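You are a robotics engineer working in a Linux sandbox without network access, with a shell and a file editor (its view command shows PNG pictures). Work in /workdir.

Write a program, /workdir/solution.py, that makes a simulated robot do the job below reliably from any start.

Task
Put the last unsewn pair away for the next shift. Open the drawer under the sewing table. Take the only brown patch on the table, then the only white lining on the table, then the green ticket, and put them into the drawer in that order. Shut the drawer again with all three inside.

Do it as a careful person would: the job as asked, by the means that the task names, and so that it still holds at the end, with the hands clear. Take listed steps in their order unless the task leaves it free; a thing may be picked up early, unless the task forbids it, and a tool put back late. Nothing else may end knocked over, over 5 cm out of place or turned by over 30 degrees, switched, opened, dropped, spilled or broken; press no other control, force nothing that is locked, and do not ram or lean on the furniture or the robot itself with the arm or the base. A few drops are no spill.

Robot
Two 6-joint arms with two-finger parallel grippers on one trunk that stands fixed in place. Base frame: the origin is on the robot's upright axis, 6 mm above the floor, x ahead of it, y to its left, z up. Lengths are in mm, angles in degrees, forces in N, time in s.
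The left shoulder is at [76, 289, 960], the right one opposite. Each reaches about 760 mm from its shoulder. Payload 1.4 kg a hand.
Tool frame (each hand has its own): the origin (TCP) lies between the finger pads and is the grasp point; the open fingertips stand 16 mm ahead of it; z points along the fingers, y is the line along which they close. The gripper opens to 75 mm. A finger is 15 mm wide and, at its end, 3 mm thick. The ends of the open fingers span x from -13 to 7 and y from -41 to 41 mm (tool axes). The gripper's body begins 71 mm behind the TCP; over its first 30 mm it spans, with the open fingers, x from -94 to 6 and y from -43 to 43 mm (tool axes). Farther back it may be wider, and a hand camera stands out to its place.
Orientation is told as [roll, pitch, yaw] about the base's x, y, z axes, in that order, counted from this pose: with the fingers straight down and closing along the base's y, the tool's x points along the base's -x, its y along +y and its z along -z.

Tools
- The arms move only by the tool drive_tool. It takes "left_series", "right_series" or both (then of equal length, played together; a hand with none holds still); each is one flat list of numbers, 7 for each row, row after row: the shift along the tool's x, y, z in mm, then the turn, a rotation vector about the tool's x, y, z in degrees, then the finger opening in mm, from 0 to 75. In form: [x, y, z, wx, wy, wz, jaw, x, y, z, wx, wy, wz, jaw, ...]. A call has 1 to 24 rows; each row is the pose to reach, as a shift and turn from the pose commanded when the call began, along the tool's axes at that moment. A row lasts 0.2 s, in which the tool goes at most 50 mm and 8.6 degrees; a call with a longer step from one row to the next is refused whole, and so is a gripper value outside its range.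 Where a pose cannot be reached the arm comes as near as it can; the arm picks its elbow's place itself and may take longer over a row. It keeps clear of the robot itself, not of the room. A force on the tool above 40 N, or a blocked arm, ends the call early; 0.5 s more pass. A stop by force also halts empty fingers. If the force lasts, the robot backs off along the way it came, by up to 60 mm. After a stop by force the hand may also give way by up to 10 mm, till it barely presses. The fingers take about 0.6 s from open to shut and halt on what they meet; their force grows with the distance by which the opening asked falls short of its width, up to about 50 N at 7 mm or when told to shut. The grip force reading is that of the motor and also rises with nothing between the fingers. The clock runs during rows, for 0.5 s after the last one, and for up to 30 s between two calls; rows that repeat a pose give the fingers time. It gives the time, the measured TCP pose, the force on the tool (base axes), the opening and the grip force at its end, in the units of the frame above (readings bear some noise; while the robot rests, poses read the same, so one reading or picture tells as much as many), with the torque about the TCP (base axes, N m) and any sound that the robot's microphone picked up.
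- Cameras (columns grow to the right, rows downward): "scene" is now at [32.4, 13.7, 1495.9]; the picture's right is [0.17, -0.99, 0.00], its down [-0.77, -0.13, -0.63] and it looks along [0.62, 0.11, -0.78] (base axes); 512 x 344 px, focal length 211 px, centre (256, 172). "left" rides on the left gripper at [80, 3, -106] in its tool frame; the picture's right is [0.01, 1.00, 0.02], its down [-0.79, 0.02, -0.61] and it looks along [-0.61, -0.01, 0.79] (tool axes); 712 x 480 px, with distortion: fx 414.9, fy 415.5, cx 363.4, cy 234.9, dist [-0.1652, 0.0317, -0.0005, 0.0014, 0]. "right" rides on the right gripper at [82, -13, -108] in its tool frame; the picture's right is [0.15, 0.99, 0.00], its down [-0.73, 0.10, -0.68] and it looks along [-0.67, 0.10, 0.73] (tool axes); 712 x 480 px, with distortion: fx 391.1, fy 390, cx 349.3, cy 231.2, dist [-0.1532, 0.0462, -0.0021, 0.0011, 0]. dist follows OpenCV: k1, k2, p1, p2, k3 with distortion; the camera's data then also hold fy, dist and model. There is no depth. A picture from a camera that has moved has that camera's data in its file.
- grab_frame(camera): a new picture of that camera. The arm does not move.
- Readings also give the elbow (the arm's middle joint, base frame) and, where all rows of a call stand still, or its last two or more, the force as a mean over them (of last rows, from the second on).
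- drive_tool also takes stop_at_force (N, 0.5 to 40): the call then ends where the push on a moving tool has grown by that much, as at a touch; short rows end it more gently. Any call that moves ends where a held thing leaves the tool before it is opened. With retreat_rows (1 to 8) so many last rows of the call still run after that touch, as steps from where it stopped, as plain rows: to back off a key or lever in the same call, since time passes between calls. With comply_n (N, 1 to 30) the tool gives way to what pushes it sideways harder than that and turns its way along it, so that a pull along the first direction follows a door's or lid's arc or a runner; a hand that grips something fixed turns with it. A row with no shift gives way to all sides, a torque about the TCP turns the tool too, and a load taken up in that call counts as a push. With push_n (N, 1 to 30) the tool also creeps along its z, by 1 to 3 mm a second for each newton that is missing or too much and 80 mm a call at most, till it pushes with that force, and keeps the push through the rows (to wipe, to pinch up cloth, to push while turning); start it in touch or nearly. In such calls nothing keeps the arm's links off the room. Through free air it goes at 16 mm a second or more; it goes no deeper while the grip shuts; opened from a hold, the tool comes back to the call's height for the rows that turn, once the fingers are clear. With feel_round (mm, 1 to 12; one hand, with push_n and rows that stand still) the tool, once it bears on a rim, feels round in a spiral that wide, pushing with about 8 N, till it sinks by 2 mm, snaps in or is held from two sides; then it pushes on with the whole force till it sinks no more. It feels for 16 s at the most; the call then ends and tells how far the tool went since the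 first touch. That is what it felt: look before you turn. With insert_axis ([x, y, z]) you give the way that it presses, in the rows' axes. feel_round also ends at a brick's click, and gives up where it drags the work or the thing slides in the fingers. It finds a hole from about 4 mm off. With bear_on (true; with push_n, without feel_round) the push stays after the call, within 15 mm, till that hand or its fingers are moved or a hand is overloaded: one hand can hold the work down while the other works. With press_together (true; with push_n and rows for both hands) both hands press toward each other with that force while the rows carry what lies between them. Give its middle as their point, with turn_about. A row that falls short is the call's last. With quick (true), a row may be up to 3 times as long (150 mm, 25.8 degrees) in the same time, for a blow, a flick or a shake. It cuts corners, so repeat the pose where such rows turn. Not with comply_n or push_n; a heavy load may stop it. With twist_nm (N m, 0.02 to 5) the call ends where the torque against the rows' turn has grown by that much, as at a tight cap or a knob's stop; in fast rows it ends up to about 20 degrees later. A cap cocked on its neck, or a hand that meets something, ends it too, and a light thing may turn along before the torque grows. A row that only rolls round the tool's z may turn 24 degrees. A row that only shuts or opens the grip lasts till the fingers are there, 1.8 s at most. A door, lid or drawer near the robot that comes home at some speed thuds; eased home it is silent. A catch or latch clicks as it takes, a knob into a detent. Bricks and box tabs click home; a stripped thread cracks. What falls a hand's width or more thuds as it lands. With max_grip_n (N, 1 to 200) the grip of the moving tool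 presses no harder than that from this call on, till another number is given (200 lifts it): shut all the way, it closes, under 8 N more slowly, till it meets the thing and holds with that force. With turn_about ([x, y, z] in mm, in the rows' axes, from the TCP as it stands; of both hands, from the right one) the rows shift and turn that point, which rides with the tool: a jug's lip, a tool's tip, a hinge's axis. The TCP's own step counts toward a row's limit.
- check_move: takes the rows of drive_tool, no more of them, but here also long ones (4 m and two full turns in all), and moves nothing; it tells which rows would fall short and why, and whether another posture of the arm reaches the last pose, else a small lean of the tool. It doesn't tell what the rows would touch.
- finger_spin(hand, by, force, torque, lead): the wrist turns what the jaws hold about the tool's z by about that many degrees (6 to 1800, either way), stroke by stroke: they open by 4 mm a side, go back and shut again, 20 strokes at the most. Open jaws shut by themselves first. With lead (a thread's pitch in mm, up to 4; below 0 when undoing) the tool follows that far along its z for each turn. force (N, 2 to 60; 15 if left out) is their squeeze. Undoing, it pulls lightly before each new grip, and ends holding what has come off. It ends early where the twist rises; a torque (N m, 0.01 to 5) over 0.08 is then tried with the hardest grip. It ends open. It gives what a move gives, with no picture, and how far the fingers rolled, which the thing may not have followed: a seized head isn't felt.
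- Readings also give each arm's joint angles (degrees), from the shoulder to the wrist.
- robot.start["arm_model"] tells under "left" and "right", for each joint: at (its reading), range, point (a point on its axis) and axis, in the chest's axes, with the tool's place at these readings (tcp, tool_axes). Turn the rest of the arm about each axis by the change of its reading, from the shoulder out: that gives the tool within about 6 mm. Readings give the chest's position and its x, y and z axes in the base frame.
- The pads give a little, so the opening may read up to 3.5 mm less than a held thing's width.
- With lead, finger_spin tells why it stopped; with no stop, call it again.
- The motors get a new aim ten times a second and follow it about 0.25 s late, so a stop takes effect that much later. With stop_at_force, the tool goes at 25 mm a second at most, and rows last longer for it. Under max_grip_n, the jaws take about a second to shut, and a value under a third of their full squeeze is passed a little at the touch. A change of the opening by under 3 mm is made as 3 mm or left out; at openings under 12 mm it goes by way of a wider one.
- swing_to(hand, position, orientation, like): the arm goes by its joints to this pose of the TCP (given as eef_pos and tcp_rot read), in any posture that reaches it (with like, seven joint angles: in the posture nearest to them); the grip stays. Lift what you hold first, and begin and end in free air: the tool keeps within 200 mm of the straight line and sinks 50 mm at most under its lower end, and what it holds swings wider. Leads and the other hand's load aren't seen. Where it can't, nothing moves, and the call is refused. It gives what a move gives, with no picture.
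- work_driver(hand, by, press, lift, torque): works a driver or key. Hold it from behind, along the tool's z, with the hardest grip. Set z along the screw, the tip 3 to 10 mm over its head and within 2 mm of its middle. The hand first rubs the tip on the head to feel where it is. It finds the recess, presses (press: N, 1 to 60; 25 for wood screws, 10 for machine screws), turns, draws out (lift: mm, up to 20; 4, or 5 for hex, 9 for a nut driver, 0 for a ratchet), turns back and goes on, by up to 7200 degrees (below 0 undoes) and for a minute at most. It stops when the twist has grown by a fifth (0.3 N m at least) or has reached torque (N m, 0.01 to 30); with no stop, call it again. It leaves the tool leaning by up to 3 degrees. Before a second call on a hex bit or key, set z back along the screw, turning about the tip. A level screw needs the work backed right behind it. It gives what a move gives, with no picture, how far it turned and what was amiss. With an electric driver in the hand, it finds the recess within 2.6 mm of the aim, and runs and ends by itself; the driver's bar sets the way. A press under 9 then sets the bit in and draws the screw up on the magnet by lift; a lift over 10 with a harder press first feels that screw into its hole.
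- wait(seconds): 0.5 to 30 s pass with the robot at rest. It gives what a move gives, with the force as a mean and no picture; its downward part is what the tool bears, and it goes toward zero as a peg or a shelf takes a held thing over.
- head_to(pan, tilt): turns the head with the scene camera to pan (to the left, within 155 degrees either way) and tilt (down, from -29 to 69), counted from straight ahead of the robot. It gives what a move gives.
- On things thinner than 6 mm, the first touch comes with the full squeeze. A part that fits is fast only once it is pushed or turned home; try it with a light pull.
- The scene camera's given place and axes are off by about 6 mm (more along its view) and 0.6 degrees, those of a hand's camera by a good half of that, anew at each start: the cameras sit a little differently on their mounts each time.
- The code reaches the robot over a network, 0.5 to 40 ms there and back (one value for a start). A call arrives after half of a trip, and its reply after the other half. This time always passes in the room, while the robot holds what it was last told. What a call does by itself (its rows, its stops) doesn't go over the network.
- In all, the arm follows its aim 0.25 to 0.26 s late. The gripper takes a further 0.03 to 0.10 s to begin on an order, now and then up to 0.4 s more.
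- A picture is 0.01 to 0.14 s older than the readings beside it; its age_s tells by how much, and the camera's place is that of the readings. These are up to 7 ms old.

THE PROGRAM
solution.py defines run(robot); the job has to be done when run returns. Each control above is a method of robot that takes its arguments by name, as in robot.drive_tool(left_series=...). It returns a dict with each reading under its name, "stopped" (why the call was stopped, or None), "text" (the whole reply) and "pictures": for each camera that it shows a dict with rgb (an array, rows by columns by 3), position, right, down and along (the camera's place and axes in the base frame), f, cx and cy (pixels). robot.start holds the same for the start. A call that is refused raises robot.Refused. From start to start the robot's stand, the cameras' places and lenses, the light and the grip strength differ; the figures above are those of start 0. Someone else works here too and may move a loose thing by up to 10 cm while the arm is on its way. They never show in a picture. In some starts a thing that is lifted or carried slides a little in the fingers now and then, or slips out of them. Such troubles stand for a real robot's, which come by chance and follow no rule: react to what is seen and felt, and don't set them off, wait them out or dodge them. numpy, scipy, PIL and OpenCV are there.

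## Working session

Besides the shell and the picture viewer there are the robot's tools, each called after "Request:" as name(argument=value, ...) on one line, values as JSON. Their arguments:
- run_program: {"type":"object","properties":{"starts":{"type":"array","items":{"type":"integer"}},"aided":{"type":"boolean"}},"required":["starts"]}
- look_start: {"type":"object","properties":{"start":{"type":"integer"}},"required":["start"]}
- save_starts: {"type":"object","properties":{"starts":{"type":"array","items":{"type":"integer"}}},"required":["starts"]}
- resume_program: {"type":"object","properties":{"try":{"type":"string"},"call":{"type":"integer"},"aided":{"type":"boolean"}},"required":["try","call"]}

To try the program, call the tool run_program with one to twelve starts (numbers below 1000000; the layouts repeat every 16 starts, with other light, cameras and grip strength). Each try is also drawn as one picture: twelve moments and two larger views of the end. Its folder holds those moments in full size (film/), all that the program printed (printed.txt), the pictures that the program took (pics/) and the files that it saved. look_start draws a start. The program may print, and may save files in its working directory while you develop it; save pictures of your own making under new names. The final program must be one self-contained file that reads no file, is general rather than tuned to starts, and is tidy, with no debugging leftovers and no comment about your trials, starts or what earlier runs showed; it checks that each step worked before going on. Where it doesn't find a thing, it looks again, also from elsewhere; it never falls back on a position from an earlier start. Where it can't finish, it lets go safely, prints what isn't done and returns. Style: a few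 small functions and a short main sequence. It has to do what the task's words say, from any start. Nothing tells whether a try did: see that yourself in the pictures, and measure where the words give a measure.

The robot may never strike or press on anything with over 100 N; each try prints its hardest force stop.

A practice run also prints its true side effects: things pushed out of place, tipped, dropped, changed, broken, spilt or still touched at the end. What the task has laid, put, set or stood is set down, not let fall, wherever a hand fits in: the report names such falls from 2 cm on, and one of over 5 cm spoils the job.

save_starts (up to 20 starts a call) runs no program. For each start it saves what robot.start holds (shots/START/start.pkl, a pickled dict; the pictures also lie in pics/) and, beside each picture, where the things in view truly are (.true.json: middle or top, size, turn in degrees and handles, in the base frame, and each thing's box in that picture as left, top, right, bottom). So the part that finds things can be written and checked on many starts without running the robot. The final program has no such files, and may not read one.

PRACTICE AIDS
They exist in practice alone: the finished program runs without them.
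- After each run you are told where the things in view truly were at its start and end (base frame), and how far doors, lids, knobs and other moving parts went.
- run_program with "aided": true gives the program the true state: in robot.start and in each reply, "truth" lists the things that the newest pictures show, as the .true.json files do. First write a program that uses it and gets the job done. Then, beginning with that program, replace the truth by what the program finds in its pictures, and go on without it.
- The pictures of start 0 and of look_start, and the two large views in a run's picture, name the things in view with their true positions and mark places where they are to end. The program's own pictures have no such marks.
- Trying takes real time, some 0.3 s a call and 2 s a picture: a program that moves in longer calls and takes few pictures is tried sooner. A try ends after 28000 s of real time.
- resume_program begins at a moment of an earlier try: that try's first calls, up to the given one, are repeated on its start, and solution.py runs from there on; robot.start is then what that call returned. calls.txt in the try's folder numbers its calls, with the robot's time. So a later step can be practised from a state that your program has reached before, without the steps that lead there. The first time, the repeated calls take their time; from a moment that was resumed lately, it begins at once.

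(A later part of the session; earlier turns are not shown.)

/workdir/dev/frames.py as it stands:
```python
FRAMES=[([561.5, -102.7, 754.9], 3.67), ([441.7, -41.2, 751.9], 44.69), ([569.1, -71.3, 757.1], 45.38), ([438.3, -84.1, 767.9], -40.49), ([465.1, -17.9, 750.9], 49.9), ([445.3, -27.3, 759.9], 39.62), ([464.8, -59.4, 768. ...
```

```bash
cd /workdir; cat src/10_head.py src/20_arm.py
```

```text
"""Put the brown patch, the white lining and the green ticket into the sewing table's drawer.

Each piece is slid part way over the table's front edge, taken by its faces and laid down.

Table frame (mm): the origin lies on the top's front edge above the drawer's middle;
u runs into the table, v along the edge to the left, w up.
"""
import re
from contextlib import suppress
from functools import partial
from itertools import product

import cv2
import numpy as np
from scipy import ndimage, optimize
from scipy.spatial.transform import Rotation

PATCH, LINING, TICKET = "brown patch", "white lining", "green ticket"
SIZES = {PATCH: (135, 165), LINING: (127, 157), TICKET: (52, 52)}  # roughly

# The furniture's build; where it stands is found by the cameras and by touch.
TOP = ((0, -945, -40), (825, 280, 0))
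MACHINE = ((90, -900, 0), (320, -245, 315))
THREAD_STAND = ((300, -945, 0), (560, -600, 900))
USUAL_HEIGHT = 760
HANDLE = np.array([-14.5, 0.0, -82.0])  # middle of the bar when the drawer is shut
DRAWER_FLOOR = -108
PULL, OPEN_ENOUGH = 215, 165
OVERHANG = 20  # enough to grip, too little for cloth to droop or card to tip

# The robot's build: the plate under its shoulders, and balls (x, y, z, radius) round a hand.
PLATE = ((-150, -420, 797), (160, 420, 880))
HAND = np.array([(-25, 12, -60, 20), (-25, -12, -60, 20), (-20, 24, -90, 22), (-20, -24, -90, 22),
                 (-68, 24, -90, 26), (-68, -24, -90, 26), (-44, 0, -125, 35), (-44, 0, -166, 38),
                 (30, 0, -120, 18), (88, 0, -116, 30)], float)
GRIPPER = np.array([-46, 0, -42, 80])  # the ball that the robot keeps off itself
FINGER = np.array([(x, y, 17) for x in (-12, 6) for y in (-2, 4)]
                  + [(x, y, z) for x in (-50, -8) for y in (-2, 36) for z in (-58, -75)], float)
CAMERA, SIGHT = np.array([81.0, 0, -107]), np.array([-0.39, 0, 0.92])  # its place and its view past the fingers
PARKED = {"left": (112, 10), "right": (-85, -18)}  # the swing and lean of an idle upper arm
TIP = np.array([-3.0, 0.0, 16.0])  # the fingertips' middle in the tool frame
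FINGERS_DOWN = np.diag([-1.0, 1.0, -1.0])
FINGERS_AHEAD = np.array([[0.0, 0, 1], [0, 1, 0], [-1, 0, 0]])
UP = np.array([0.0, 0.0, 1.0])
ROWS = 18  # in one call, so that it turns by less than half a turn


class Trouble(Exception):
    """A step could not be done."""


# ---------------------------------------------------------------- geometry

def turn(vector):
    return cv2.Rodrigues(np.radians(np.asarray(vector, float)))[0]


def turn_vector(matrix):
    return Rotation.from_matrix(matrix).as_rotvec(degrees=True)


def length(vector):
    return float(np.linalg.norm(vector))


def between(first, last, share):
    """The pose that lies a share of the straight way from one pose to another."""
    return first[0] + (last[0] - first[0]) * share, turn(turn_vector(last[1] @ first[1].T) * share) @ first[1]


def box_distance(points, box):
    excess = np.maximum(np.array(box[0]) - points, points - np.array(box[1]))
    return np.linalg.norm(np.maximum(excess, 0), axis=1) + np.minimum(excess.max(axis=1), 0)


class Table:
    """The table frame, and how far the drawer stands out."""

    def __init__(self, origin, axes, pulled=0.0):
        self.origin, self.axes, self.pulled = np.array(origin, float), axes, pulled

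    def base(self, local):
        return self.origin + np.asarray(local, float) @ self.axes.T

    def local(self, base):
        return (np.asarray(base) - self.origin) @ self.axes

    def shifted(self, shift, rotation=(0, 0, 0)):
        return Table(self.base(shift), self.axes @ turn(rotation), self.pulled)

    def pose(self, tip, dip, lean, roll, back=0.0):
        """A hand pose `back` short of `tip`: the fingers dip below u, lean toward v and roll."""
        axes = self.axes @ turn([0, dip, 0]) @ turn([0, 0, lean]) @ turn([roll, 0, 0]) @ FINGERS_AHEAD
        return self.base(tip) - back * axes[:, 2], axes

    def handle(self):
        return HANDLE - (self.pulled, 0, 0)

    def with_drawer(self, pulled):
        return Table(self.origin, self.axes, pulled)

    def distance(self, points):
        front, points = 18 - self.pulled, self.local(points)
        walls = [((front, -133, -112), (front + 5, 133, -50)),
                 ((front, 127, -112), (30, 133, -50)), ((front, -133, -112), (30, -127, -50))]
        return np.min([box_distance(points, box) for box in (TOP, MACHINE, THREAD_STAND, *walls)], axis=0)


# ---------------------------------------------------------------- arms

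class Chain:
    """One arm's kinematics. A pose is the fingertips' place and the tool's axes.

    Angles count from the posture with the upper arm upright and all the rest pointing ahead.
    """

    def __init__(self, start, side):
        model = start["arm_model"][side]
        used = [i for i, (low, high) in enumerate(model["range"]) if high > low]
        home = np.array([0, 0, 90, 0, 90, 0])
        points = np.vstack([np.array(model["point"])[used], model["tcp"]]) + start["chest position"]
        axes = np.array(model["axis"])[used]
        for i, angle in enumerate(home - np.array(model["at"])[used]):
            rotation = turn(axes[i] * angle)
            points[i + 1:] = points[i] + (points[i + 1:] - points[i]) @ rotation.T
            axes[i + 1:] = axes[i + 1:] @ rotation.T
        signs = np.sign(axes.sum(axis=1, keepdims=True))
        self.limits = np.sort((np.array(model["range"])[used] - home[:, None]) * signs)
        self.limits[2, 0], self.limits[4] = -54, (-78, 78)  # beyond, elbow and wrist are nearly singular
        points[4, 2] = points[5, 2]
        points[5] = points[4]
        points[6] += FINGERS_AHEAD @ TIP
        self.foot, self.links = points[0], np.diff(points, axis=0)

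    def forward(self, angles):
        """The joints' places, ending with the fingertips, and the tool's axes."""
        places, rotation = [self.foot], np.eye(3)
        for axis, angle, link in zip(np.eye(3)[[2, 1, 1, 1, 2, 0]], angles, self.links):
            rotation = rotation @ turn(axis * angle)
            places.append(places[-1] + rotation @ link)
        return np.array(places), rotation @ FINGERS_AHEAD

    def pose(self, angles):
        places, axes = self.forward(angles)
        return places[-1], axes

    def inverse(self, pose):
        """The angles for a pose, and how many degrees they keep from their ends."""
        rotation = pose[1] @ FINGERS_AHEAD.T
        wrist = pose[0] - rotation @ self.links[5] - self.foot
        swing = np.arctan2(wrist[1], wrist[0])
        m = turn([0, 0, -np.degrees(swing)]) @ rotation
        pitch = np.arctan2(-m[2, 0], m[0, 0])
        upper, fore, neck = np.linalg.norm(self.links[1:4], axis=1)
        out = np.hypot(*wrist[:2]) - neck * np.cos(pitch) - self.links[0, 0]
        up = wrist[2] + neck * np.sin(pitch) - self.links[0, 2]
        bend = np.arccos(np.clip((out ** 2 + up ** 2 - upper ** 2 - fore ** 2) / (2 * upper * fore), -1, 1))
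        shoulder = np.arctan2(out, up) - np.arctan2(fore * np.sin(bend), upper + fore * np.cos(bend))
        elbow = bend - np.arctan2(self.links[2, 0], self.links[2, 2])
        angles = np.degrees([swing, shoulder, elbow, pitch - shoulder - elbow,
                             np.arcsin(np.clip(m[1, 0], -1, 1)), np.arctan2(-m[1, 2], m[1, 1])])
        return angles, min(np.min(angles - self.limits[:, 0]), np.min(self.limits[:, 1] - angles))

    def clearance(self, table, angles, jaw):
        """How far the hand (but for its fingers) and the forearm keep from the furniture and the trunk."""
        places, axes = self.forward(angles)
        balls = np.vstack([GRIPPER, HAND])
        balls[1:3, 1] += (jaw / 2, -jaw / 2)
        middles = np.vstack([places[-1] + (balls[:, :3] - TIP) @ axes.T, np.linspace(places[2], places[3], 4)])
        radii = np.r_[balls[:, 3], 45, 35, 35, 50]
        return min(np.min(table.distance(middles[1:]) - radii[1:]), np.min(box_distance(middles, PLATE) - radii) - 4)

    def room(self, table, pose, jaw=0.0):
        """How easily a pose is taken: the least of its clearance and its joints' spare travel."""
        angles, spare = self.inverse(pose)
        return 3 * spare if spare < 0 else min(3 * spare, self.clearance(table, angles, jaw))

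    def sweep(self, postures):
        """Closely spaced postures along straight joint moves through the given ones."""
        way = []
        for a, b in zip(postures, postures[1:]):
            fine = [self.pose(angles) for angles in np.linspace(a, b, 9)]
            widest = max(max(length(q[0] - p[0]) / 36, length(turn_vector(p[1].T @ q[1])) / 7.5)
                         for p, q in zip(fine, fine[1:]))
            way += list(np.linspace(a, b, int(8 * widest) + 2)[1:])
        return way


class Arm:
    """Moves one hand. `aim` is the pose that it was last told to take, `offset` is where in the
    table frame it last found the top's front edge by its own readings."""

    def __init__(self, robot, side):
        self.robot, self.side = robot, side
        self.chain = Chain(robot.start, side)
        self.reading = robot.start
        self.aim, self.jaw, self.offset = self.pose(), self.width(), np.zeros(3)

    def pose(self):
        angles = self.reading[self.side + "_tcp_rot"]
        axes = Rotation.from_euler("xyz", angles, degrees=True).as_matrix() @ FINGERS_DOWN
        return self.reading[self.side + "_eef_pos"] + axes @ TIP, axes

    def lowest(self, table):
        """The height (w) of the lowest corner of the shut fingertips."""
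        place, axes = self.pose()
        return table.local(place)[2] - np.abs(axes[2, :2]) @ (7.5, 3)

    def force(self):
        return np.array(self.reading[self.side + "_force"])

    def width(self):
        return float(np.clip(self.reading[self.side + "_gripper_width"], 0, 75))

    def holds(self):
        """Whether the shut fingers have a sheet between them."""
        return 0.5 < self.width() < 6

    def look(self):
        """A picture from the hand's camera, with a mask of what the gripper hides in it."""
        picture = dict(self.robot.grab_frame(camera=self.side)["pictures"][self.side])
        place, axes = self.pose()
        finger = FINGER + (0, self.width() / 2, 0)
        hidden = np.zeros(picture["rgb"].shape[:2], np.uint8)
        for part in (finger, finger * (1, -1, 1)):
            corners = np.column_stack(project(picture, place + (part - TIP) @ axes.T))
            cv2.fillConvexPoly(hidden, cv2.convexHull(np.int32(corners)), 1)
        return dict(picture, hidden=hidden > 0)

    def series(self, poses):
        place, axes = self.aim
        rows = [np.r_[(p - a @ TIP - place) @ axes + TIP, turn_vector(axes.T @ a), self.jaw] for p, a in poses]
        return {self.side + "_series": np.ravel(rows).tolist()}

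    def follow(self, poses, **options):
        """Drive through poses, one a row. False if the robot stopped on the way."""
        for first in range(0, len(poses), ROWS):
            part = poses[first:first + ROWS]
            self.reading = self.robot.drive_tool(**self.series(part), **options)
            short = re.search(r"row (\d+): .*?short by ([\d.]+) mm and ([\d.]+) deg", self.reading["text"])
            if self.reading["stopped"]:
                self.aim = self.pose()
                return False
            if short:  # the call has ended part way through a row that is out of reach
                last, wanted = [self.aim, *part][int(short[1]) - 1:][:2]
                whole = length(wanted[0] - last[0]) + length(turn_vector(wanted[1] @ last[1].T))
                missing = float(short[2]) + float(short[3])
                self.aim = between(wanted, last, missing / max(whole, missing, 0.1))
                return False
            self.aim = part[-1]
        return True

    def line(self, pose, step=30.0, **options):
        """Go straight to a pose, `step` mm a row."""
        angle = length(turn_vector(pose[1] @ self.aim[1].T))
        count = int(max(length(pose[0] - self.aim[0]) / step, angle / min(7, step / 2))) + 1
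        return self.follow([between(self.aim, pose, i / count) for i in range(1, count + 1)], **options)

    def shift(self, by, step=30.0, **options):
        return self.line((self.aim[0] + by, self.aim[1]), step, **options)

    def reach(self, pose, step=30.0):
        """Go straight to a pose in free air and make up for what the soft joints leave."""
        arrived = self.line(pose, step)
        miss = pose[0] - self.pose()[0]
        return self.shift(miss) if arrived and 2.5 < length(miss) < 16 else arrived

    def touch(self, direction, most, step=30.0):
        """Creep on in a direction till the hand is held up. False if it meets nothing."""
        start, gone, push = self.pose()[0], [0.0], [-self.force() @ direction]
        while 6 * len(gone) < most + 18:
            drift = self.pose()[0] - start - gone[-1] * direction
            if not self.shift(6 * direction - drift / 2, step):
                return bool(self.reading["stopped"])
            gone.append((self.pose()[0] - start) @ direction)
            push.append(-self.force() @ direction)
            past_friction = gone[-1] > 5 or (self.aim[0] - self.pose()[0]) @ direction > 20
            stalled = past_friction and len(gone) > 2 and gone[-1] - gone[-3] < 3.5
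            if stalled or gone[-1] - gone[-2] < 2 and push[-1] > max(16, push[-2] + 4):
                return True
        return False

    def relax(self):
        """Stop pressing on what the hand touches."""
        self.line(self.pose(), 12)

    def grip(self, jaw, **options):
        self.jaw = jaw
        self.follow([self.aim] * 2, **options)

    def route(self, table, pose):
        """Poses along a short way to a pose that keeps well clear of everything."""
        def posture(end, shift):
            angles = self.chain.inverse((end[0] + shift, end[1]))[0]
            return np.clip(angles, *(self.chain.limits + (4, -4)).T)

        def exits(end):
            lifted, backed = posture(end, 70 * UP), posture(end, -50 * end[1][:, 2])
            return [[], [lifted], [posture(end, 150 * UP)], [lifted, raised(lifted[0])], [backed, raised(backed[0])]]

        def gap(angles):
            place, axes = self.chain.pose(angles)
            tips = place + np.outer((-0.5, 0.5), axes[:, 1] * self.jaw)
            return min(table.distance(tips).min() - 8, self.chain.clearance(table, angles, self.jaw))

        here, there = self.chain.inverse(self.aim)[0], self.chain.inverse(pose)[0]
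        ways = [self.chain.sweep([here, *a, *b[::-1], there]) for a, b in product(exits(self.aim), exits(pose))]
        offers = sorted(((way, np.array([gap(angles) for angles in way])) for way in ways),
                        key=lambda offer: np.sum(1 + np.maximum(50 - offer[1], 0) ** 3 / 1500))
        for way, gaps in offers:
            poses = [self.chain.pose(angles) for angles in way[:-1]] + [pose]
            if gaps.min() > min(12, gap(here) - 6, gap(there) - 6) and self.in_reach(poses[:ROWS]):
                return poses
        raise Trouble(f"the {self.side} arm has no clear way")

    def in_reach(self, poses):
        return "fall short" not in self.robot.check_move(**self.series(poses))["text"]

    def travel(self, table, pose):
        """Go to a pose through free air."""
        if length(self.aim[0] - self.pose()[0]) > 25:
            self.aim = self.pose()
        if not self.follow(self.route(table, pose)):
            raise Trouble(f"the {self.side} arm was stopped on its way")


def raised(swing, lean=-18.0):
    """The posture that holds a hand high and near its shoulder."""
    return np.array([swing, lean, -30 - lean, 78, 0, 0])


class Cell:
    """The robot with its two arms, and what it knows of the table."""

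    def __init__(self, robot):
        self.robot = robot
        self.arms = [Arm(robot, "left"), Arm(robot, "right")]
        self.table = Table((0, 0, -2000), np.eye(3))  # out of the way until it is found
        self.busy = None
        self.tried = []
        self.last_places = {}  # where each piece was last touched
        self.drawer_before = {}  # how the drawer looked before each piece's turn

    def look(self):
        """A picture from the head, with the hands out of the way."""
        self.use(None)
        return self.robot.grab_frame(camera="scene")["pictures"]["scene"]

    def park(self, arm):
        """Hold a hand high and to the side, out of the head's view of the work."""
        arm.travel(self.table, arm.chain.pose(raised(*PARKED[arm.side])))

    def use(self, arm):
        if self.busy not in (None, arm):
            self.park(self.busy)
        self.busy = arm

    def choose(self, what, options, stages, cost):
        """The arm and option whose stages, each (table, pose, jaw), are reached best and cheapest.
        What has been tried before in the same step costs more."""
        def price(arm, option):
            repeats = sum(key == (what, arm) and length(np.subtract(option, old)) < 20 for key, old in self.tried)
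            return cost(*option) + 3 * (arm is not self.busy) + 5 * repeats

        offers = sorted(((price(*offer), *offer) for offer in product(self.arms, options)), key=lambda o: o[0])
        best, best_score = None, -np.inf
        for expense, arm, option in offers:
            room, needed = 30.0, max(4, np.exp((best_score + expense) / 25))
            for stage in stages(*option):
                if room <= needed:
                    break
                room = min(room, arm.chain.room(*stage))
            if room > needed:
                best, best_score = (arm, option), 25 * np.log(room) - expense
                self.score = room
        if best is None:
            raise Trouble(f"no hand can reach to {what}")
        self.tried.append(((what, best[0]), best[1]))
        return best
```

```bash
cd /workdir; cat src/30_vision.py src/35_pieces.py
```

```text
# ---------------------------------------------------------------- seeing

def project(picture, points):
    """Pixel columns and rows of base-frame points."""
    offset = points - picture["position"]
    depth = np.maximum(offset @ picture["along"], 1e-3)
    x, y = offset @ picture["right"] / depth, offset @ picture["down"] / depth
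    k1, k2, p1, p2, k3 = picture.get("dist", np.zeros(5))
    r2 = x * x + y * y
    gain = 1 + r2 * (k1 + r2 * (k2 + r2 * k3))
    column = picture["cx"] + picture["f"] * (x * gain + 2 * p1 * x * y + p2 * (r2 + 2 * x * x))
    row = picture["cy"] + picture.get("fy", picture["f"]) * (y * gain + p1 * (r2 + 2 * y * y) + 2 * p2 * x * y)
    return np.where(r2 < 4, column, -9), np.where(r2 < 4, row, -9)


def sample(picture, image, points):
    """What an image holds where the points show in it; NaN for points out of view."""
    column, row = project(picture, points)
    return ndimage.map_coordinates(image, [row, column], order=1, cval=np.nan)


def colours(picture, blur=0.7):
    return np.log(cv2.GaussianBlur(picture["rgb"].astype(np.float32), (0, 0), blur) + 8)


def brightness(picture, blur=0.7):
    """The logarithm of a picture's brightness; NaN where the gripper hides the view."""
    return np.where(picture.get("hidden", False), np.nan, colours(picture, blur).mean(axis=2))


def grid(us, vs, ws=(0.0,)):
    return np.stack(np.meshgrid(us, vs, ws, indexing="ij"), axis=-1).squeeze()


def contrast(bright, dark, most):
    return np.clip(np.nan_to_num(bright - dark), -most, most) / most


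def find_table(picture):
    """The frame in which the top's bright rectangle fits best; None if too little of its rim shows."""
    image, step = brightness(picture, 1.0), 10
    (_, right, _), (depth, left, _) = TOP
    us, vs = np.arange(100, 1700, step), np.arange(-1700, 1100, step)
    deep, wide = depth // step, (left - right) // step
    best = (0.0, None)
    for yaw in np.arange(-110, 111, 2.0):
        frame = Table((0, 0, USUAL_HEIGHT), turn([0, 0, yaw]))
        view = sample(picture, image, frame.base(grid(us, vs)))
        along = np.cumsum(contrast(np.roll(view, -1, 0), np.roll(view, 2, 0), 0.5), axis=1)
        across = np.cumsum(contrast(np.roll(view, 1, 1), np.roll(view, -2, 1), 0.5), axis=0)
        long_sides, short_sides = along[:, wide:] - along[:, :-wide], across[deep:] - across[:-deep]
        back = ndimage.maximum_filter1d(-long_sides, 11, axis=0)
        score = (long_sides[:-deep] + short_sides[:, wide:] + back[deep:] / 2) / (1.5 * wide + deep)
        i, j = np.unravel_index(score.argmax(), score.shape)
        if score[i, j] > best[0]:
            best = (score[i, j], frame.shifted((us[i], vs[j + wide] - left, 0)))
    find_table.score = best[0]
    if best[0] < 0.5:
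        return None
    table = best[1]
    for _ in range(2):
        table = find_edge(picture, table, 0, 0.0) or table
    return table


def find_edge(picture, table, axis, v, covered=0.0):
    """The table frame, moved along u (axis 0) or w (axis 2) and turned onto the top's front edge
    as it shows on both sides of v, where a stretch of it may be `covered`; or None."""
    image = brightness(picture)
    camera = table.local(picture["position"])
    offsets, slants, vs = np.arange(-40, 40.1, 1.0), np.arange(-10, 10.1, 0.25), np.arange(-270, 271, 6.0)
    vs = vs[(np.abs(vs) >= covered / 2) & (v + vs < TOP[1][1])]
    points = np.zeros((len(offsets), len(slants), len(vs), 3))
    points[..., 1] = v + vs
    points[..., axis] = offsets[:, None, None] + np.tan(np.radians(slants))[:, None] * vs
    pixel = np.linalg.norm(grid([0], v + vs) - camera, axis=1, keepdims=True) / picture["f"]
    inward = np.array([camera[2], 0, -camera[0]]) / length(camera[::2]) * np.maximum(1.5, pixel)

    def rise(line):
        inner, outer, beyond = (sample(picture, image, table.base(line + k * inward)) for k in (1, -1, -3))
        return np.tanh(np.nan_to_num(inner - np.fmax(outer, beyond)) / 0.18), np.nan_to_num(inner)

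    steps, level = rise(points)
    lit = np.clip(1 + 0.8 * (level - np.nanpercentile(image, 95)), 0.15, 1)
    upper = score = (steps * lit).sum(axis=2) / 70 - (slants / 40) ** 2
    if camera[0] < -20:  # the face's lower edge shows too and tells the two edges apart
        lower = rise(points + (0, 0, TOP[0][2]))[0].sum(axis=2) / 70
        score = upper + 0.5 * ndimage.maximum_filter(lower, (21, 17))
    i, j = np.unravel_index(score.argmax(), score.shape)
    find_edge.score = upper[i, j], offsets[i], slants[j]
    if upper[i, j] < 0.06 + min(abs(offsets[i]), 16) / 400:
        return None
    across = np.eye(3)[axis]
    return table.shifted(across * offsets[i] + (0, v, 0), np.cross((0, slants[j], 0), across)).shifted((0, -v, 0))


def handle_shape():
    """Points along the middle of the handle's bow, from the bar's middle, and its direction there."""
    half = np.array([(22, 44.5), (17, 44.5), (12, 44.5), (8, 43.5), (4.5, 41.5), (2, 39), (0.5, 35.5),
                     (0, 30), (0, 22), (0, 14), (0, 5)])
    points = np.c_[np.vstack([half, half[::-1] * (1, -1)]), np.zeros(2 * len(half))]
    return points, np.gradient(points, axis=0)


def handle_profile(picture, image, table, places, offsets, tilt=(0, 0, 0)):
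    """What an image holds beside the bow's middle line, for the handle at each of the places."""
    points, tangents = (part @ turn(tilt).T for part in handle_shape())
    sideways = np.cross(tangents, places.mean(axis=0) + points - table.local(picture["position"]))
    sideways /= np.linalg.norm(sideways, axis=1, keepdims=True)
    return sample(picture, image, table.base(places[:, None] + points + np.multiply.outer(offsets, sideways)[:, None]))


def ridge(left, centre, right):
    return np.tanh(np.nan_to_num(centre - np.maximum(left, right)) / 0.4)


def find_pull(picture, table, within):
    """How far the drawer stands out and where its middle (v) is, by its handle in a head picture;
    None if that doesn't show."""
    shifts = grid(np.arange(-240, 8.0), np.arange(-within, within + 1, 2.0)).reshape(-1, 3)
    left, *centre, right = handle_profile(picture, brightness(picture, 0.4), table, HANDLE + shifts,
                                          (-8, -2.5, 0, 2.5, 8))
    surprise = np.tanh(np.linalg.norm(shifts + (table.pulled, 0, 0), axis=1) / 50) ** 2
    score = ridge(left, np.mean(centre, axis=0), right).mean(axis=1) - 0.2 * surprise
    u, v, _ = shifts[score.argmax()]
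    find_pull.score = score.max(), shifts[score.argmax()]
    return (-u, v) if score.max() > 0.3 else None


def find_handle(picture, table, within):
    """How far from its expected place a hand's camera sees the handle, or None.
    The bow is shiny: it counts where it is bright and where its rims show."""
    image = brightness(picture, 1.5)
    sight = np.linalg.svd([table.handle() - table.local(picture["position"])])[2]  # along and across the view

    def match(offsets, tilt=np.zeros(3)):
        cut = handle_profile(picture, image, table, table.handle() + offsets, np.arange(-9, 10, 3), tilt)
        rims = np.tensordot((-1, 1, 0.3, 0.3, 1, -1), np.tanh(np.abs(np.diff(cut, axis=0)) / 0.15), 1)
        fits = np.nan_to_num(rims + ridge(cut[0], cut[2:5].mean(axis=0), cut[6]), nan=0.6) / 2
        thirds = np.array([third.mean(axis=1) for third in np.array_split(fits, 3, axis=1)])
        doubt = (offsets @ sight.T / within) ** 2 @ (0.4, 0.1, 0.1) + np.sum((tilt / 5) ** 2) * 0.01
        return thirds.mean(axis=0) + thirds.min(axis=0) - doubt

    across = np.arange(-within, within + 1, 2.0)
    offsets = grid(across[::3], across, across).reshape(-1, 3) @ sight
    starts = [np.r_[layer[match(layer).argmax()], 0, 0, 0] for layer in np.array_split(offsets, 5)]
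    best = min((optimize.minimize(lambda x: -match(x[None, :3], x[3:])[0], x, method="Nelder-Mead", options=dict(
        initial_simplex=np.vstack([x, x + 3 * np.eye(6)]), maxfev=300)) for x in starts), key=lambda r: r.fun)
    find_handle.score = -best.fun, best.x
    return best.x[:3] if best.fun < -0.85 else None


class Plan:
    """A picture laid flat on a level plane of the table frame. Colours are logarithms, counted
    from the top's own. A piece's outline is an array of places (u, v)."""

    CELL = 2.0

    def __init__(self, picture, table, level=0.0):
        places = grid(np.arange(-190, 380, self.CELL), np.arange(-360, 340, self.CELL), [level])
        rgb = np.array([sample(picture, image, table.base(places)) for image in cv2.split(colours(picture))])
        light = sample(picture, brightness(picture), table.base(places))
        top = np.median(rgb[:, light >= np.percentile(np.nan_to_num(light), 97) - 0.25], axis=1)
        red, green, blue = rgb = rgb - top[:, None, None]
        self.places, self.light = places[..., :2], light - top.mean()
        self.tint = 1.5 * (blue - self.light)
        self.masks = {
            PATCH: (red - blue > 0.22) & (green - blue > 0.04) & (red - green > 0.08) & (red > -1.5),
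            LINING: (np.ptp(rgb, axis=0) < 0.2) & (self.light > -0.7),
            TICKET: (green - red > 0.25) & (green - blue > 0.08) & (green > -1.6)}

    def outline(self, piece, near=None):
        """Where a piece lies on the top, or None."""
        if piece == LINING:
            return self.lining(near)
        mask = ndimage.binary_opening(self.masks[piece])
        labels, count = ndimage.label(ndimage.binary_dilation(mask, iterations=4))
        labels *= mask
        areas = np.bincount(labels[self.places[..., 0] > 0], minlength=count + 2)[1:] * self.CELL ** 2
        if areas.max() < 0.15 * np.prod(SIZES[piece]):
            return None
        return cv2.convexHull(self.places[labels == 1 + areas.argmax()].astype(np.float32))[:, 0].astype(float)

    def lining(self, near):
        """The lining is almost as pale as the top, so it is found by the faint steps round its shape.
        With `near`, it is known to lie there and any part of its rim will do."""
        def steps(field, faint):
            slopes = np.nan_to_num(np.gradient(cv2.GaussianBlur(field, (0, 0), 1.0)))
            slopes *= counted / np.sqrt(cv2.GaussianBlur((slopes ** 2).sum(axis=0), (0, 0), 3.0) + faint ** 2)
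            return -np.gradient(slopes[0], axis=0) - np.gradient(slopes[1], axis=1)

        counted, allowed = ndimage.binary_erosion(self.masks[LINING], iterations=4), self.places[..., 0] > 0
        if near is not None:
            counted, allowed = counted | (self.places[..., 0] < 4), np.linalg.norm(self.places - near, axis=-1) < 55
        layers = np.float32(np.dstack([steps(self.tint, 0.005), steps(self.light, 0.006), self.masks[LINING]]))

        def match(shape):
            rim = rounded_oblong(*shape)
            stamp = cv2.fillConvexPoly(np.zeros((121, 121), np.float32),
                                       np.int32(rim[:, ::-1] / self.CELL + 60.5), 1.0)
            tint, light, pale = np.moveaxis(cv2.filter2D(layers, -1, stamp, borderType=0), -1, 0)
            score = (1.5 * np.maximum(tint, 0) + 0.5 * np.abs(light)) * allowed * (pale > 0.55 * stamp.sum())
            if near is None:  # allow for the part of the rim that is hidden
                ring = stamp - cv2.erode(stamp, None)
                score /= np.maximum(cv2.filter2D(np.float32(counted), -1, ring / ring.sum(), borderType=0), 0.3) ** 0.6
            best = np.unravel_index(score.argmax(), score.shape)
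            return score[best] * self.CELL / cv2.arcLength(np.float32(rim), True), shape, rim + self.places[best]

        def best_of(shapes):
            return max(map(match, shapes), key=lambda fit: fit[0])

        size = np.array(SIZES[LINING])
        fit = best_of(np.r_[size * scale, angle] for scale in (0.92, 0.99, 1.06, 1.13) for angle in range(0, 180, 15))
        for change in np.vstack([np.diag([6, 6, 4]), np.diag([3, 3, 2])]):
            fit = best_of(fit[1] + change * k for k in range(-2, 3))
        Plan.score, Plan.rim = fit[:2], fit[2]
        return fit[2] if fit[0] > (1.2 if near is None else 0.1) else None

    def in_drawer(self, piece, before):
        """Whether a piece shows in the drawer. The lining is told from the floor by what it brightens."""
        mask = self.masks[piece] & (self.places[..., 0] < 10) & (np.abs(self.places[..., 1]) < 125)
        if piece == LINING:
            mask &= self.light > before.light + 0.35
        return ndimage.binary_opening(mask, iterations=4).sum() * self.CELL ** 2 > 0.25 * np.prod(SIZES[piece])

    def crossing(self, piece):
        """The middle (v) of where a coloured piece crosses the top's front edge, or None."""
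        cells = self.places[self.masks[piece] & (np.abs(self.places[..., 0] + 8) < 7)]
        return np.median(cells[:, 1]) if len(cells) > 12 else None


def rounded_oblong(depth, width, angle):
    round_about = np.linspace(0, 2 * np.pi, 64, endpoint=False)
    circle = np.c_[np.cos(round_about), np.sin(round_about)]
    rim = circle / np.sum(circle ** 4, axis=1, keepdims=True) ** 0.25 * (depth / 2, width / 2)
    return rim @ turn([0, 0, angle])[:2, :2].T


def middle(outline):
    return (outline.min(axis=0) + outline.max(axis=0)) / 2
```

```bash
cd /workdir; head -c 29000 src/40_steps.py
```

```text
# ---------------------------------------------------------------- the drawer

def survey(cell):
    """Find the table and its drawer, with both hands out of the way."""
    for arm in cell.arms:
        swing = arm.chain.inverse(arm.aim)[0][0]
        arm.travel(cell.table, arm.chain.pose(raised(swing)))
        cell.park(arm)
    for pan in (5, 45, -25, 80, -60):
        cell.robot.head_to(pan=pan, tilt=50)
        rough = find_table(cell.look())
        if rough is None:
            continue
        x, y, _ = rough.base((100, 0, 0))
        cell.robot.head_to(pan=float(np.degrees(np.arctan2(y, x))), tilt=50)
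        picture = cell.look()
        table = find_table(picture)
        handle = table and find_pull(picture, table, 80)
        if handle is not None:
            cell.table = table.shifted((0, handle[1], 0)).with_drawer(handle[0])
            return
    raise Trouble("the table and its drawer were not found")


def watch_drawer(cell):
    """A picture from the head; the drawer's place is taken from it."""
    picture = cell.look()
    handle = find_pull(picture, cell.table, 10)
    if handle is not None:
        cell.table.pulled = handle[0]
    return picture


def handle_view(table, dip, lean, roll):
    """A pose before the handle from which the hand's camera sees all of it."""
    place, axes = table.pose(table.handle(), dip + table.pulled / 20, lean, roll, 65)
    return place + 18 * axes[:, 0], axes


def plan_drawer(cell, goals):
    table = cell.table

    def stages(goal, first, last, lean, roll):
        end = table.with_drawer(goal)
        yield end, table.pose(end.handle(), last, lean, roll, 35), 30
        yield table, handle_view(table, first, lean, roll), 46
        for pulled, dip in np.linspace((table.pulled, first), (goal, last), 4):
            drawer = table.with_drawer(pulled)
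            yield drawer.shifted((12, 0, 0)), table.pose(drawer.handle(), dip, lean, roll, -14), 24

    def cost(goal, first, last, lean, roll):
        steep = sum(0.3 * abs(dip - 42) if pulled < 80 else 0.1 * abs(dip - 55)
                    for pulled, dip in ((table.pulled, first), (goal, last)))
        return steep + 0.15 * abs(lean) + 0.4 * abs(goals[0] - goal)

    dips = (35, 42, 50, 60, 70, 80)
    return cell.choose("the drawer's handle", product(goals, dips, dips, range(-30, 31, 15), (90, -90)), stages, cost)


def grip_handle(cell, arm, stance):
    """Close the fingers on the handle's bar. Gives the table as this hand finds it, or None."""
    table, arm.jaw = cell.table, 46
    arm.travel(table, handle_view(table, *stance))
    offset = find_handle(arm.look(), table, 40)
    if offset is None:
        return None
    table, arm.jaw = table.shifted(offset), 34
    arm.reach(table.pose(table.handle(), *stance, 28))
    offset = find_handle(arm.look(), table, 20)
    table = table if offset is None else table.shifted(offset)
    for _ in range(2):
        arm.reach(table.pose(table.handle(), *stance, -14), 12)
        arm.grip(0)
        if arm.width() > 6:
            break
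        arm.grip(30)
        table = table.shifted(9 * arm.aim[1][:, 2] @ table.axes)
    return table


def move_drawer(cell, goals):
    """Take the drawer by its handle to one of the goals; a goal of 0 eases it home."""
    arm, (goal, first, last, lean, roll) = plan_drawer(cell, goals)
    cell.use(arm)
    table = grip_handle(cell, arm, (first, lean, roll))
    if table is None:
        return False
    arrived = False
    if 6 < arm.width() < 14:
        inward, along, _ = table.axes.T
        end = table.pose(table.with_drawer(max(goal, 18)).handle(), last, lean, roll, -14)
        moving = arm.line(end, 12)
        for _ in range(6):
            place, axes = arm.pose()
            left, sag = (end[0] - place) @ inward, turn_vector(end[1] @ axes.T) @ along
            if not moving or abs(left) < 5:
                break
            moving = arm.line((arm.aim[0] + inward * np.clip(left, -25, 25),
                               turn(along * sag * min(1, 25 / abs(left))) @ arm.aim[1]), 8)
        arrived = abs(left) < 25 and (goal > 0 or arm.touch(inward, 50, 0.8)) and arm.width() > 6
        cell.table.pulled = goal + left
        arm.relax()
    arm.grip(30)
    arm.shift(-50 * arm.aim[1][:, 2], 15)
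    return arrived


def open_drawer(cell):
    for _ in range(4):
        move_drawer(cell, (PULL, PULL - 15, PULL - 30))
        watch_drawer(cell)
        if cell.table.pulled > OPEN_ENOUGH:
            return
    raise Trouble("the drawer did not open")


def shut_drawer(cell):
    for _ in range(4):
        home = move_drawer(cell, (0,))
        watch_drawer(cell)
        if home and cell.table.pulled < 7:
            return
    raise Trouble("the drawer did not shut")


# ---------------------------------------------------------------- the pieces

def plan_slide(cell, places):
    """An arm and a stance for shut fingertips at these places, with a good view of the front edge."""
    table = cell.table

    def stages(*stance):
        return ((table, table.pose(place, *stance), 0) for place in places)

    def cost(dip, lean, roll):
        axes = table.axes.T @ table.pose((0, 0, 0), dip, lean, roll)[1]
        askew = np.degrees(np.arctan2(abs(axes[0, 1]), abs(axes[1, 1])))
        camera_height = axes[2] @ (CAMERA - TIP)
        faces_end = (axes[1] @ (TIP - CAMERA) > 0) * max(1, places[0][1] / 12)
        return 0.2 * np.hypot(dip - 75, lean) + 0.15 * abs(askew - 45) + 0.3 * max(0, 80 - camera_height) + faces_end

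    stances = product(range(35, 106, 10), range(-45, 46, 15), (-65, -50, -35, -15, 15, 35, 50, 65))
    return cell.choose("the piece", stances, stages, cost)


def plan_take(cell, what, piece, spots, wanted):
    """An arm, a spot (v) on the edge and the stances to take a piece there and lay it down."""
    table = cell.table.with_drawer(cell.table.pulled + 20)  # the hand may come near the drawer's front
    ends = (-70,) if piece == TICKET else (-115, -100, -85)

    def stages(v, dip, lean, roll, end, steep):
        down = np.array([end, -15, DRAWER_FLOOR + 24])
        yield table, table.pose((-55, v, 0), dip, lean, roll), 56
        for farther in (table.shifted((12, -18, 0)), table.shifted((12, 18, 0))):
            yield farther, farther.pose((5, v, 0), dip, lean, roll), 56
        yield table, table.pose(down + (-25, 0, 10), steep + 10, lean, roll), 36
        yield table, table.pose((end + 15, -15, 10), steep + 10, lean, roll), 36
        yield table, table.pose(down, steep, lean, roll), 36
        yield table, table.pose((-55, v, 50), dip, lean, roll), 56
        yield table, table.pose((-55, -15, 0), dip + 10, lean, roll), 0

    def cost(v, dip, lean, roll, end, steep):
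        toward_others = 0 if piece == TICKET else abs(v - np.median((0, v, wanted)))
        way = 0.1 * abs(v - wanted) + 0.5 * toward_others + 0.15 * (end - ends[0])
        edge_hidden = piece == LINING and roll < 0
        return way + 0.5 * dip + 0.2 * abs(lean) + 0.1 * steep + 4 * edge_hidden

    options = product(spots, (12, 18, 24, 30), range(-30, 31, 15), (-90, 90), ends, (50, 60, 70))
    return cell.choose(what, options, stages, cost)


def look_down(cell, piece, place):
    """A picture of a place on the top from a hand held over it."""
    def view(*stance):
        spot, axes = cell.table.pose((*place, 0), *stance)
        return spot - axes @ (CAMERA + 340 * SIGHT - TIP), axes

    def slant(*stance):
        return 40 * (1 + view(*stance)[1][2] @ SIGHT)

    stances = product(range(45, 126, 10), (-30, 0, 30), range(-90, 91, 45))
    arm, stance = cell.choose(f"look for the {piece}", stances, lambda *s: [(cell.table, view(*s), 0)], slant)
    cell.use(arm)
    arm.jaw = 0
    arm.travel(cell.table, view(*stance))
    return Plan(arm.look(), cell.table.shifted(arm.offset))


def locate(cell, piece, picture):
    """The outline of a piece on the top: in a head picture if given, else as the hands see it from nearby."""
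    outline = picture and Plan(picture, cell.table).outline(piece)
    places = list(product((80, 190), (160, 20, -120)))
    for place in [cell.last_places[piece], *places] if piece in cell.last_places else places:
        if outline is None:
            with suppress(Trouble):
                outline = look_down(cell, piece, place).outline(piece)
    if outline is None:
        raise Trouble(f"the {piece} was not found")
    return outline


def press_on(cell, piece, place, spot):
    """Set shut fingertips on a piece's middle, following it if it is moved. Gives the arm, or None."""
    for _ in range(4):
        ends = (place, (SIZES[piece][0] / 2 - 15, spot))
        arm, stance = plan_slide(cell, [(*end, height) for end in ends for height in (0, 65)])
        cell.use(arm)
        table, arm.jaw = cell.table.shifted(arm.offset), 0
        arm.travel(table, table.pose((*place, 65), *stance))
        outline = Plan(arm.look(), table).outline(piece)
        if outline is None:
            return None
        seen = middle(outline)
        if length(seen - place) < 20 + SIZES[piece][0] / 5:
            break
        place = seen
    above = table.pose((*(place + seen) / 2, 32), *stance)
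    arm.line(above, 12)
    arm.shift((above[0] - arm.pose()[0]) * (1, 1, 0) - 4 * UP)
    if not arm.touch(-UP, 75):
        arm.shift(UP * 100)
        return None
    arm.offset[2] = arm.lowest(cell.table)
    return arm


def see_overhang(arm, table, piece):
    """The frame of the edge as a hand over the top sees it, and the piece's outline in it or None."""
    picture = arm.look()
    outline = Plan(picture, table).outline(piece, table.local(arm.pose()[0])[:2])
    if outline is None:
        return table, None
    edge = find_edge(picture, table, 0, middle(outline)[1], 145 if piece == LINING else 0) or table
    return edge, edge.local(table.base(outline @ np.eye(2, 3)))[:, :2]


def slide_to_edge(cell, piece, outline, harder):
    """Slide a piece till it juts out over the drawer. Gives its middle there (v), or None."""
    spot = plan_take(cell, "the table's edge", piece, range(-85, 101, 15), middle(outline)[1])[1][0]
    arm = press_on(cell, piece, middle(outline), spot)
    if arm is None:
        return None
    table = cell.table.shifted(arm.offset)
    farthest = table.local(arm.pose()[0])[0] - outline[:, 0].min() - OVERHANG - 22
    arm.shift(UP * (arm.pose()[0] - arm.aim[0] - 14 - harder))
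    for _ in range(24):
        table, outline = see_overhang(arm, table.shifted(UP * arm.lowest(table)), piece)
        tips = cell.last_places[piece] = table.local(arm.pose()[0])[:2]
        if outline is None or cv2.pointPolygonTest(np.float32(outline), tuple(tips), True) < -15:
            break
        aside = spot - tips[1] if abs(spot - tips[1]) > 12 else 0
        jut, enough = -outline[:, 0].min(), min(OVERHANG, np.ptp(outline[:, 0]) / 2 - 13)
        wanted = np.clip(jut, enough - 8, enough) if aside else enough
        outward = min(wanted - jut, tips[0] - 10, cell.table.local(arm.pose()[0])[0] - farthest)
        if not aside and -0.45 * enough < outward < 2.5:
            break
        most = max(20, tips[0] - 110)
        step = (np.clip(-outward, -most, most), np.clip(aside, -45, 45) if outward < 12 else 0, 0)
        if not arm.shift(cell.table.axes @ step, 8):
            break
    arm.relax()
    arm.shift(cell.table.axes @ (3, 0, 40), 10)
    table, outline = see_overhang(arm, table, piece)
    arm.offset[0] = np.clip(cell.table.local(table.base((0, spot, 0)))[0], -25, 25)
    return middle(outline)[1] if outline is not None and 10 < -outline[:, 0].min() < 34 else None


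def sight_rim(picture, table, piece, v):
    """The table frame at the height at which a hand before the top sees its edge, and where (v)
    the piece juts out in it or None."""
    edge = find_edge(picture, table, 2, v, 125 if piece == LINING else 0)
    if edge is None:
        return table, None
    table = table.shifted(UP * table.local(edge.base((0, v, 0))))
    return table, v if piece == LINING else Plan(picture, table).crossing(piece)


def take(arm, table, piece, v, stance):
    """Grip the part that juts out by its faces. Gives the table as this hand finds it, or None."""
    arm.jaw = 56
    arm.travel(table, table.pose((-55, v, 50), *stance))
    for u in (-58, -26):
        picture = arm.look()
        table, v = sight_rim(picture, table, piece, v)
        if v is None:
            return None
        arm.reach(table.pose((u, v, 3), *stance), 15)
    if not arm.touch(table.axes[:, 0], 60):  # the lower fingertip meets the top's front face
        return None
    face = table.local(arm.pose()[0])[0] - arm.jaw / 2 * np.sin(np.radians(stance[0]))
    table, v = sight_rim(picture, table.shifted((face, 0, 0)), piece, v)
    if v is None:
        return None
    arm.reach(table.pose((-2, v, 9), *stance), 8)
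    arm.grip(0)
    return table if arm.holds() else None


def back_off(arm, table):
    """Leave the top's edge with an empty hand."""
    arm.grip(56)
    arm.shift(table.axes[:, 0] * np.clip(-55 - table.local(arm.aim[0])[0], -80, 0), 12)
    arm.shift(UP * (50 - table.local(arm.aim[0])[2]), 15)


def lay(arm, table, v, stance, end, steep):
    """Draw the held piece off the top and down onto the drawer's floor, and let go of it there."""
    dip, lean, roll = stance
    down = np.array([end, v, DRAWER_FLOOR + 24])
    way = [table.pose((-25, table.local(arm.aim[0])[1], 14), *stance),
           table.pose((-55, v, 2), dip + 10, lean, roll), table.pose(down, steep, lean, roll)]
    for pose in way:
        if not arm.line(pose, 10) and not (arm.holds() and arm.line(pose, 10)):
            break
    else:
        arm.reach(way[-1])
        arm.grip(36)
        arm.line(table.pose(down + (-25, 0, 10), steep + 10, lean, roll), 6)
    arm.line((table.base((end + 15, v, 10)), arm.aim[1]), 15)


def put_away(cell, piece):
    """Bring a piece from the top into the drawer, until the head camera sees it lie there."""
    for attempt in range(6):
        picture = watch_drawer(cell)
        drawer = Plan(picture, cell.table, DRAWER_FLOOR + 8)
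        if drawer.in_drawer(piece, cell.drawer_before.setdefault(piece, drawer)):
            return
        if cell.table.pulled < OPEN_ENOUGH:
            open_drawer(cell)
            continue
        outline = locate(cell, piece, None if attempt % 3 == 2 else picture)
        v = slide_to_edge(cell, piece, outline, min(3 * attempt, 9))
        if v is None:
            continue
        arm, (_, *stance, end, steep) = plan_take(cell, f"the {piece}'s rim", piece, [v], v)
        cell.use(arm)
        table = take(arm, cell.table.shifted(arm.offset), piece, v, stance)
        if table:
            off_middle = table.local(arm.aim[0])[1] - v
            lay(arm, table, np.clip(-20, off_middle - 20, off_middle + 20), stance, end, steep)
        else:
            back_off(arm, cell.table)
    raise Trouble(f"the {piece} could not be brought into the drawer")


def let_go(cell):
    """Open the working hand and take it away from the work."""
    arm = cell.busy
    if arm and cell.table.local(arm.pose()[0])[2] < 30:
        arm.relax()
        arm.grip(30)
        arm.shift(-50 * arm.aim[1][:, 2], 15)
    cell.use(None)


def carry_out(cell, name, step):
    """Do a step, beginning it afresh after trouble. False if it can't be done."""
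    cell.tried.clear()
    for _ in range(3):
        try:
            step(cell)
            return True
        except (Trouble, cell.robot.Refused) as reason:
            print(f"Could not {name}: {reason}.")
            with suppress(Trouble, cell.robot.Refused):
                let_go(cell)
    return False


def run(robot):
    cell = Cell(robot)
    steps = [("find the table", survey), ("open the drawer", open_drawer),
             *((f"put the {piece} in", partial(put_away, piece=piece)) for piece in (PATCH, LINING, TICKET)),
             ("shut the drawer", shut_drawer)]
    for done, (name, step) in enumerate(steps):
        if not carry_out(cell, name, step):
            print(f"Not done: {', '.join(name for name, _ in steps[done:])}.")
            return
    print("The patch, the lining and the ticket lie in the shut drawer.")
```

```bash
cd /workdir; ls runs | tail -30; ls runs/*018*344*; cat dev/lg.sh; cat dev/mk.sh; cat dev/log.py
```

```text
014_start203
014_start204
014_start205
014_start206
014_start207
015_start203
016_start193
016_start195
016_start197
016_start198
016_start201
016_start203
016_start205
016_start206
017_start320
017_start321
017_start322
017_start323
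017_start324
017_start327
017_start331
017_start333
018_start322
018_start323
018_start339
018_start341
018_start344
018_start346
018_start348
018_start351
a011_edge.pkl
a013_edge.pkl
a017_handle.pkl
a020_handle.pkl
a048_edge.pkl
a050_edge.pkl
a052_edge.pkl
a054_edge.pkl
a057_edge.pkl
a065_edge.pkl
a068_edge.pkl
a080_edge.pkl
a113_edge.pkl
a115_edge.pkl
a117_edge.pkl
a119_edge.pkl
a121_edge.pkl
a123_edge.pkl
a126_edge.pkl
a135_edge.pkl
a138_edge.pkl
a147_edge.pkl
a177_edge.pkl
a179_edge.pkl
a181_edge.pkl
a183_edge.pkl
a185_edge.pkl
a187_edge.pkl
a189_edge.pkl
a191_edge.pkl
a194_edge.pkl
a198_edge.pkl
a200_edge.pkl
a210_edge.pkl
a233_handle.pkl
a236_handle.pkl
a263_handle.pkl
a266_handle.pkl
calls.txt
f011_scene.pkl
f013_scene.pkl
f017_right.pkl
f020_right.pkl
f033_scene.pkl
f034_scene.pkl
f038_right.pkl
f048_right.pkl
f050_right.pkl
f052_right.pkl
f054_right.pkl
f057_right.pkl
f065_left.pkl
f068_left.pkl
f084_left.pkl
f091_left.pkl
f098_scene.pkl
f099_scene.pkl
f103_left.pkl
f113_left.pkl
f115_left.pkl
f117_left.pkl
f119_left.pkl
f121_left.pkl
f123_left.pkl
f126_left.pkl
f135_right.pkl
f138_right.pkl
f151_right.pkl
f158_right.pkl
f164_scene.pkl
f165_scene.pkl
f169_right.pkl
f177_right.pkl
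f179_right.pkl
f181_right.pkl
f183_right.pkl
f185_right.pkl
f187_right.pkl
f189_right.pkl
f191_right.pkl
f194_right.pkl
f198_right.pkl
f200_right.pkl
f214_right.pkl
f221_right.pkl
f223_right.pkl
f225_right.pkl
f229_scene.pkl
f233_right.pkl
f236_right.pkl
f258_scene.pkl
f263_left.pkl
f266_left.pkl
f290_scene.pkl
film
film.png
log.txt
pics
printed.txt
solution.py
# lg.sh run from to : compact part of a log
awk -v a=$2 -v b=$3 '/^[0-9]/{n=$1} n>=a&&n<=b' /workdir/runs/$1/log.txt | grep -v ' PIC ' | sed -E 's/^([0-9]+) [0-9.]+ ([a-z_]*\/)*([a-z_]*\/[a-z_]*)/\1 \3/; s/    TRUE [a-z ]*/  T /; s/ +/ /g; s/\[ /[/g; s/ \]/]/g; s/([0-9])\.[0-9]?([] ])/\1\2/g' | cut -c1-${4:-130}
cd /workdir; cat src/*.py dev/frames.py > dev/core.py; cat dev/core.py dev/log.py > solution.py


# ======== dev overlay
import pickle, sys, time
np.set_printoptions(precision=1,suppress=True,linewidth=200)
LOG=open('log.txt','w',buffering=1)
def log(*a): print(*a,file=LOG)
SPY=[]; CELL=[]; EXTRA=True
class Spy:
    def __init__(s,r):
        s._r=r; s.start=r.start; s.Refused=r.Refused; s.truth={}; s.n=0; s._T=None; s._note(r.start); s.last=r.start; s.piece=None
        s._frame()
    def _frame(s):
        d=s.truth.get('table drawer')
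        if d and s._T is None:
            h=np.array(d['handles'][0])-np.array(d['axis'])*(d['now']+14.5)+(0,0,82)
            k=min(FRAMES,key=lambda f:length(np.array(f[0])-h))
            s._T=Table(k[0],turn([0,0,k[1]])); s._T.origin[2]=h[2] if abs(h[2]-k[0][2])>1.5 else k[0][2]
    @property
    def T(s): return s._T or (CELL and CELL[0].table) or Table((0,0,0),np.eye(3))
    def _note(s,rep):
        for t in rep.get('truth') or []: s.truth[t['name']]=t
    def __getattr__(s,name):
        f=getattr(s._r,name)
        def g(**k):
            try: rep=f(**k)
            except s.Refused as e: log('REFUSED',name,e); raise
            s.n+=1; s._note(rep); s._frame()
            fr=sys._getframe(1); st=[]
            while fr and fr.f_code.co_name not in('run','_run','carry_out'):
                st.append(fr.f_code.co_name)
                if fr.f_code.co_name=='put_away': s.piece=fr.f_locals['piece']
                fr=fr.f_back
            st=[x for x in st if x not in('follow','<lambda>','<genexpr>','look','line','w','g','put_away')]
            tag='/'.join(st[:3][::-1])
            if name=='drive_tool':
                s.last=rep
                h='left' if 'left_series' in k else 'right'
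                R=Rotation.from_euler("xyz",rep[h+'_tcp_rot'],degrees=True).as_matrix()@FINGERS_DOWN
                e=Rotation.from_matrix(s.T.axes.T@R@FINGERS_AHEAD.T).as_euler('YZX',degrees=True)
                ex=[l for l in rep['text'].split('\n') if l and not l.startswith(('left_','right_','clock','chest','head')) and 'allow a turn' not in l]
                p=rep[h+'_eef_pos']+R@TIP; aim=sys._getframe(1).f_locals['part'][-1][0]
                log(f"{s.n} {rep['clock']} {tag} {h[0]}",s.T.local(p),'aim',np.round((aim-p)@s.T.axes).astype(int),np.round(e).astype(int),'F',np.round(np.array(rep[h+'_force'])@s.T.axes).astype(int),'w',rep[h+'_gripper_width'],round(rep[h+'_finger_force']),*(['!!']+ex if ex else []))
                if EXTRA and s._T and (st[:2] in(['grip','take'],['grip','lay']) or st[0]=='lay' and s.piece==TICKET and rep[h+'_gripper_width']>9): s.grab_frame(camera=h)
            elif name=='check_move':
                if 'every row' not in rep['text']: log(s.n,'CHECK',len(list(k.values())[0])//7,rep['text'][:260])
            elif name=='grab_frame':
                log(s.n,tag,'PIC',k['camera'])
                c=CELL[0]
                pickle.dump(dict(pictures=rep['pictures'],alltruth=s.truth,T=(s.T.origin,s.T.axes),tag=tag,piece=s.piece,last={k:v for k,v in s.last.items() if k.startswith(('left','right'))},table=(c.table.origin,c.table.axes,c.table.pulled) if c.table else None,stack=st),open(f"f{s.n:03d}_{k['camera']}.pkl",'wb'))
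                s.tell([t['name'] for t in rep.get('truth') or []],k['camera']=='scene')
            return rep
        return g
    def tell(s,names,every):
        for m in names:
            t=s.truth[m]
            if m=='table drawer' and every: log('    TRUE drawer',t['now'])
            if 'own_corners' in t and s.piece and (s.piece.split()[-1] in m or every and 'strip' not in m): log('    TRUE',m,s.T.local(t['centre']),'top %.0f'%(t['top_z']-s.T.origin[2]),t['lies_open'],*[np.round(s.T.local(c)).astype(int) for c in t['own_corners']])
def wrap(owner,name,say):
    f=getattr(owner,name) if owner else globals()[name]
    def w(*a,**k):
        r=f(*a,**k); log('      >',name,*say(r,*a)); return r
    if owner: setattr(owner,name,w)
    else: globals()[name]=w
def tdiff(t): return (SPY[0].T.local(t.origin),turn_vector(SPY[0].T.axes.T@t.axes)) if t else (None,)
def keep(kind,*a): pickle.dump(a,open(f'a{SPY[0].n:03d}_{kind}.pkl','wb')); return ''
wrap(None,'find_table',lambda r,*a:('%.2f'%find_table.score,*tdiff(r)))
wrap(None,'find_edge',lambda r,p,t,ax,v,*a:(keep('edge',vars(t),ax,v,*a),'%.2f %.0f %.1f'%find_edge.score,r and SPY[0].T.local(r.base((0,v,0)))))
wrap(None,'find_pull',lambda r,*a:(r and r[0],'%.2f'%find_pull.score[0],find_pull.score[1]))
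wrap(None,'find_handle',lambda r,p,t,w:(keep('handle',vars(t),w),'%.2f'%find_handle.score[0],find_handle.score[1]))
wrap(Plan,'outline',lambda r,s,p,*a:(p,*((r.min(0),r.max(0),'mid',middle(r)) if r is not None else ('NONE',)),*(('%.2f'%Plan.score[0],Plan.score[1]) if p==LINING else ())))
wrap(Plan,'crossing',lambda r,*a:(r,))
wrap(Plan,'in_drawer',lambda r,s,p,*a:(p,r))
wrap(Cell,'choose',lambda r,s,what,*a:(what,r[0].side,np.array(r[1]),'room %.0f'%s.score))
_init=Cell.__init__
def _i(s,r): _init(s,r); CELL.append(s)
Cell.__init__=_i
_run=run
def run(robot):
    SPY.append(Spy(robot)); _run(SPY[0])
```

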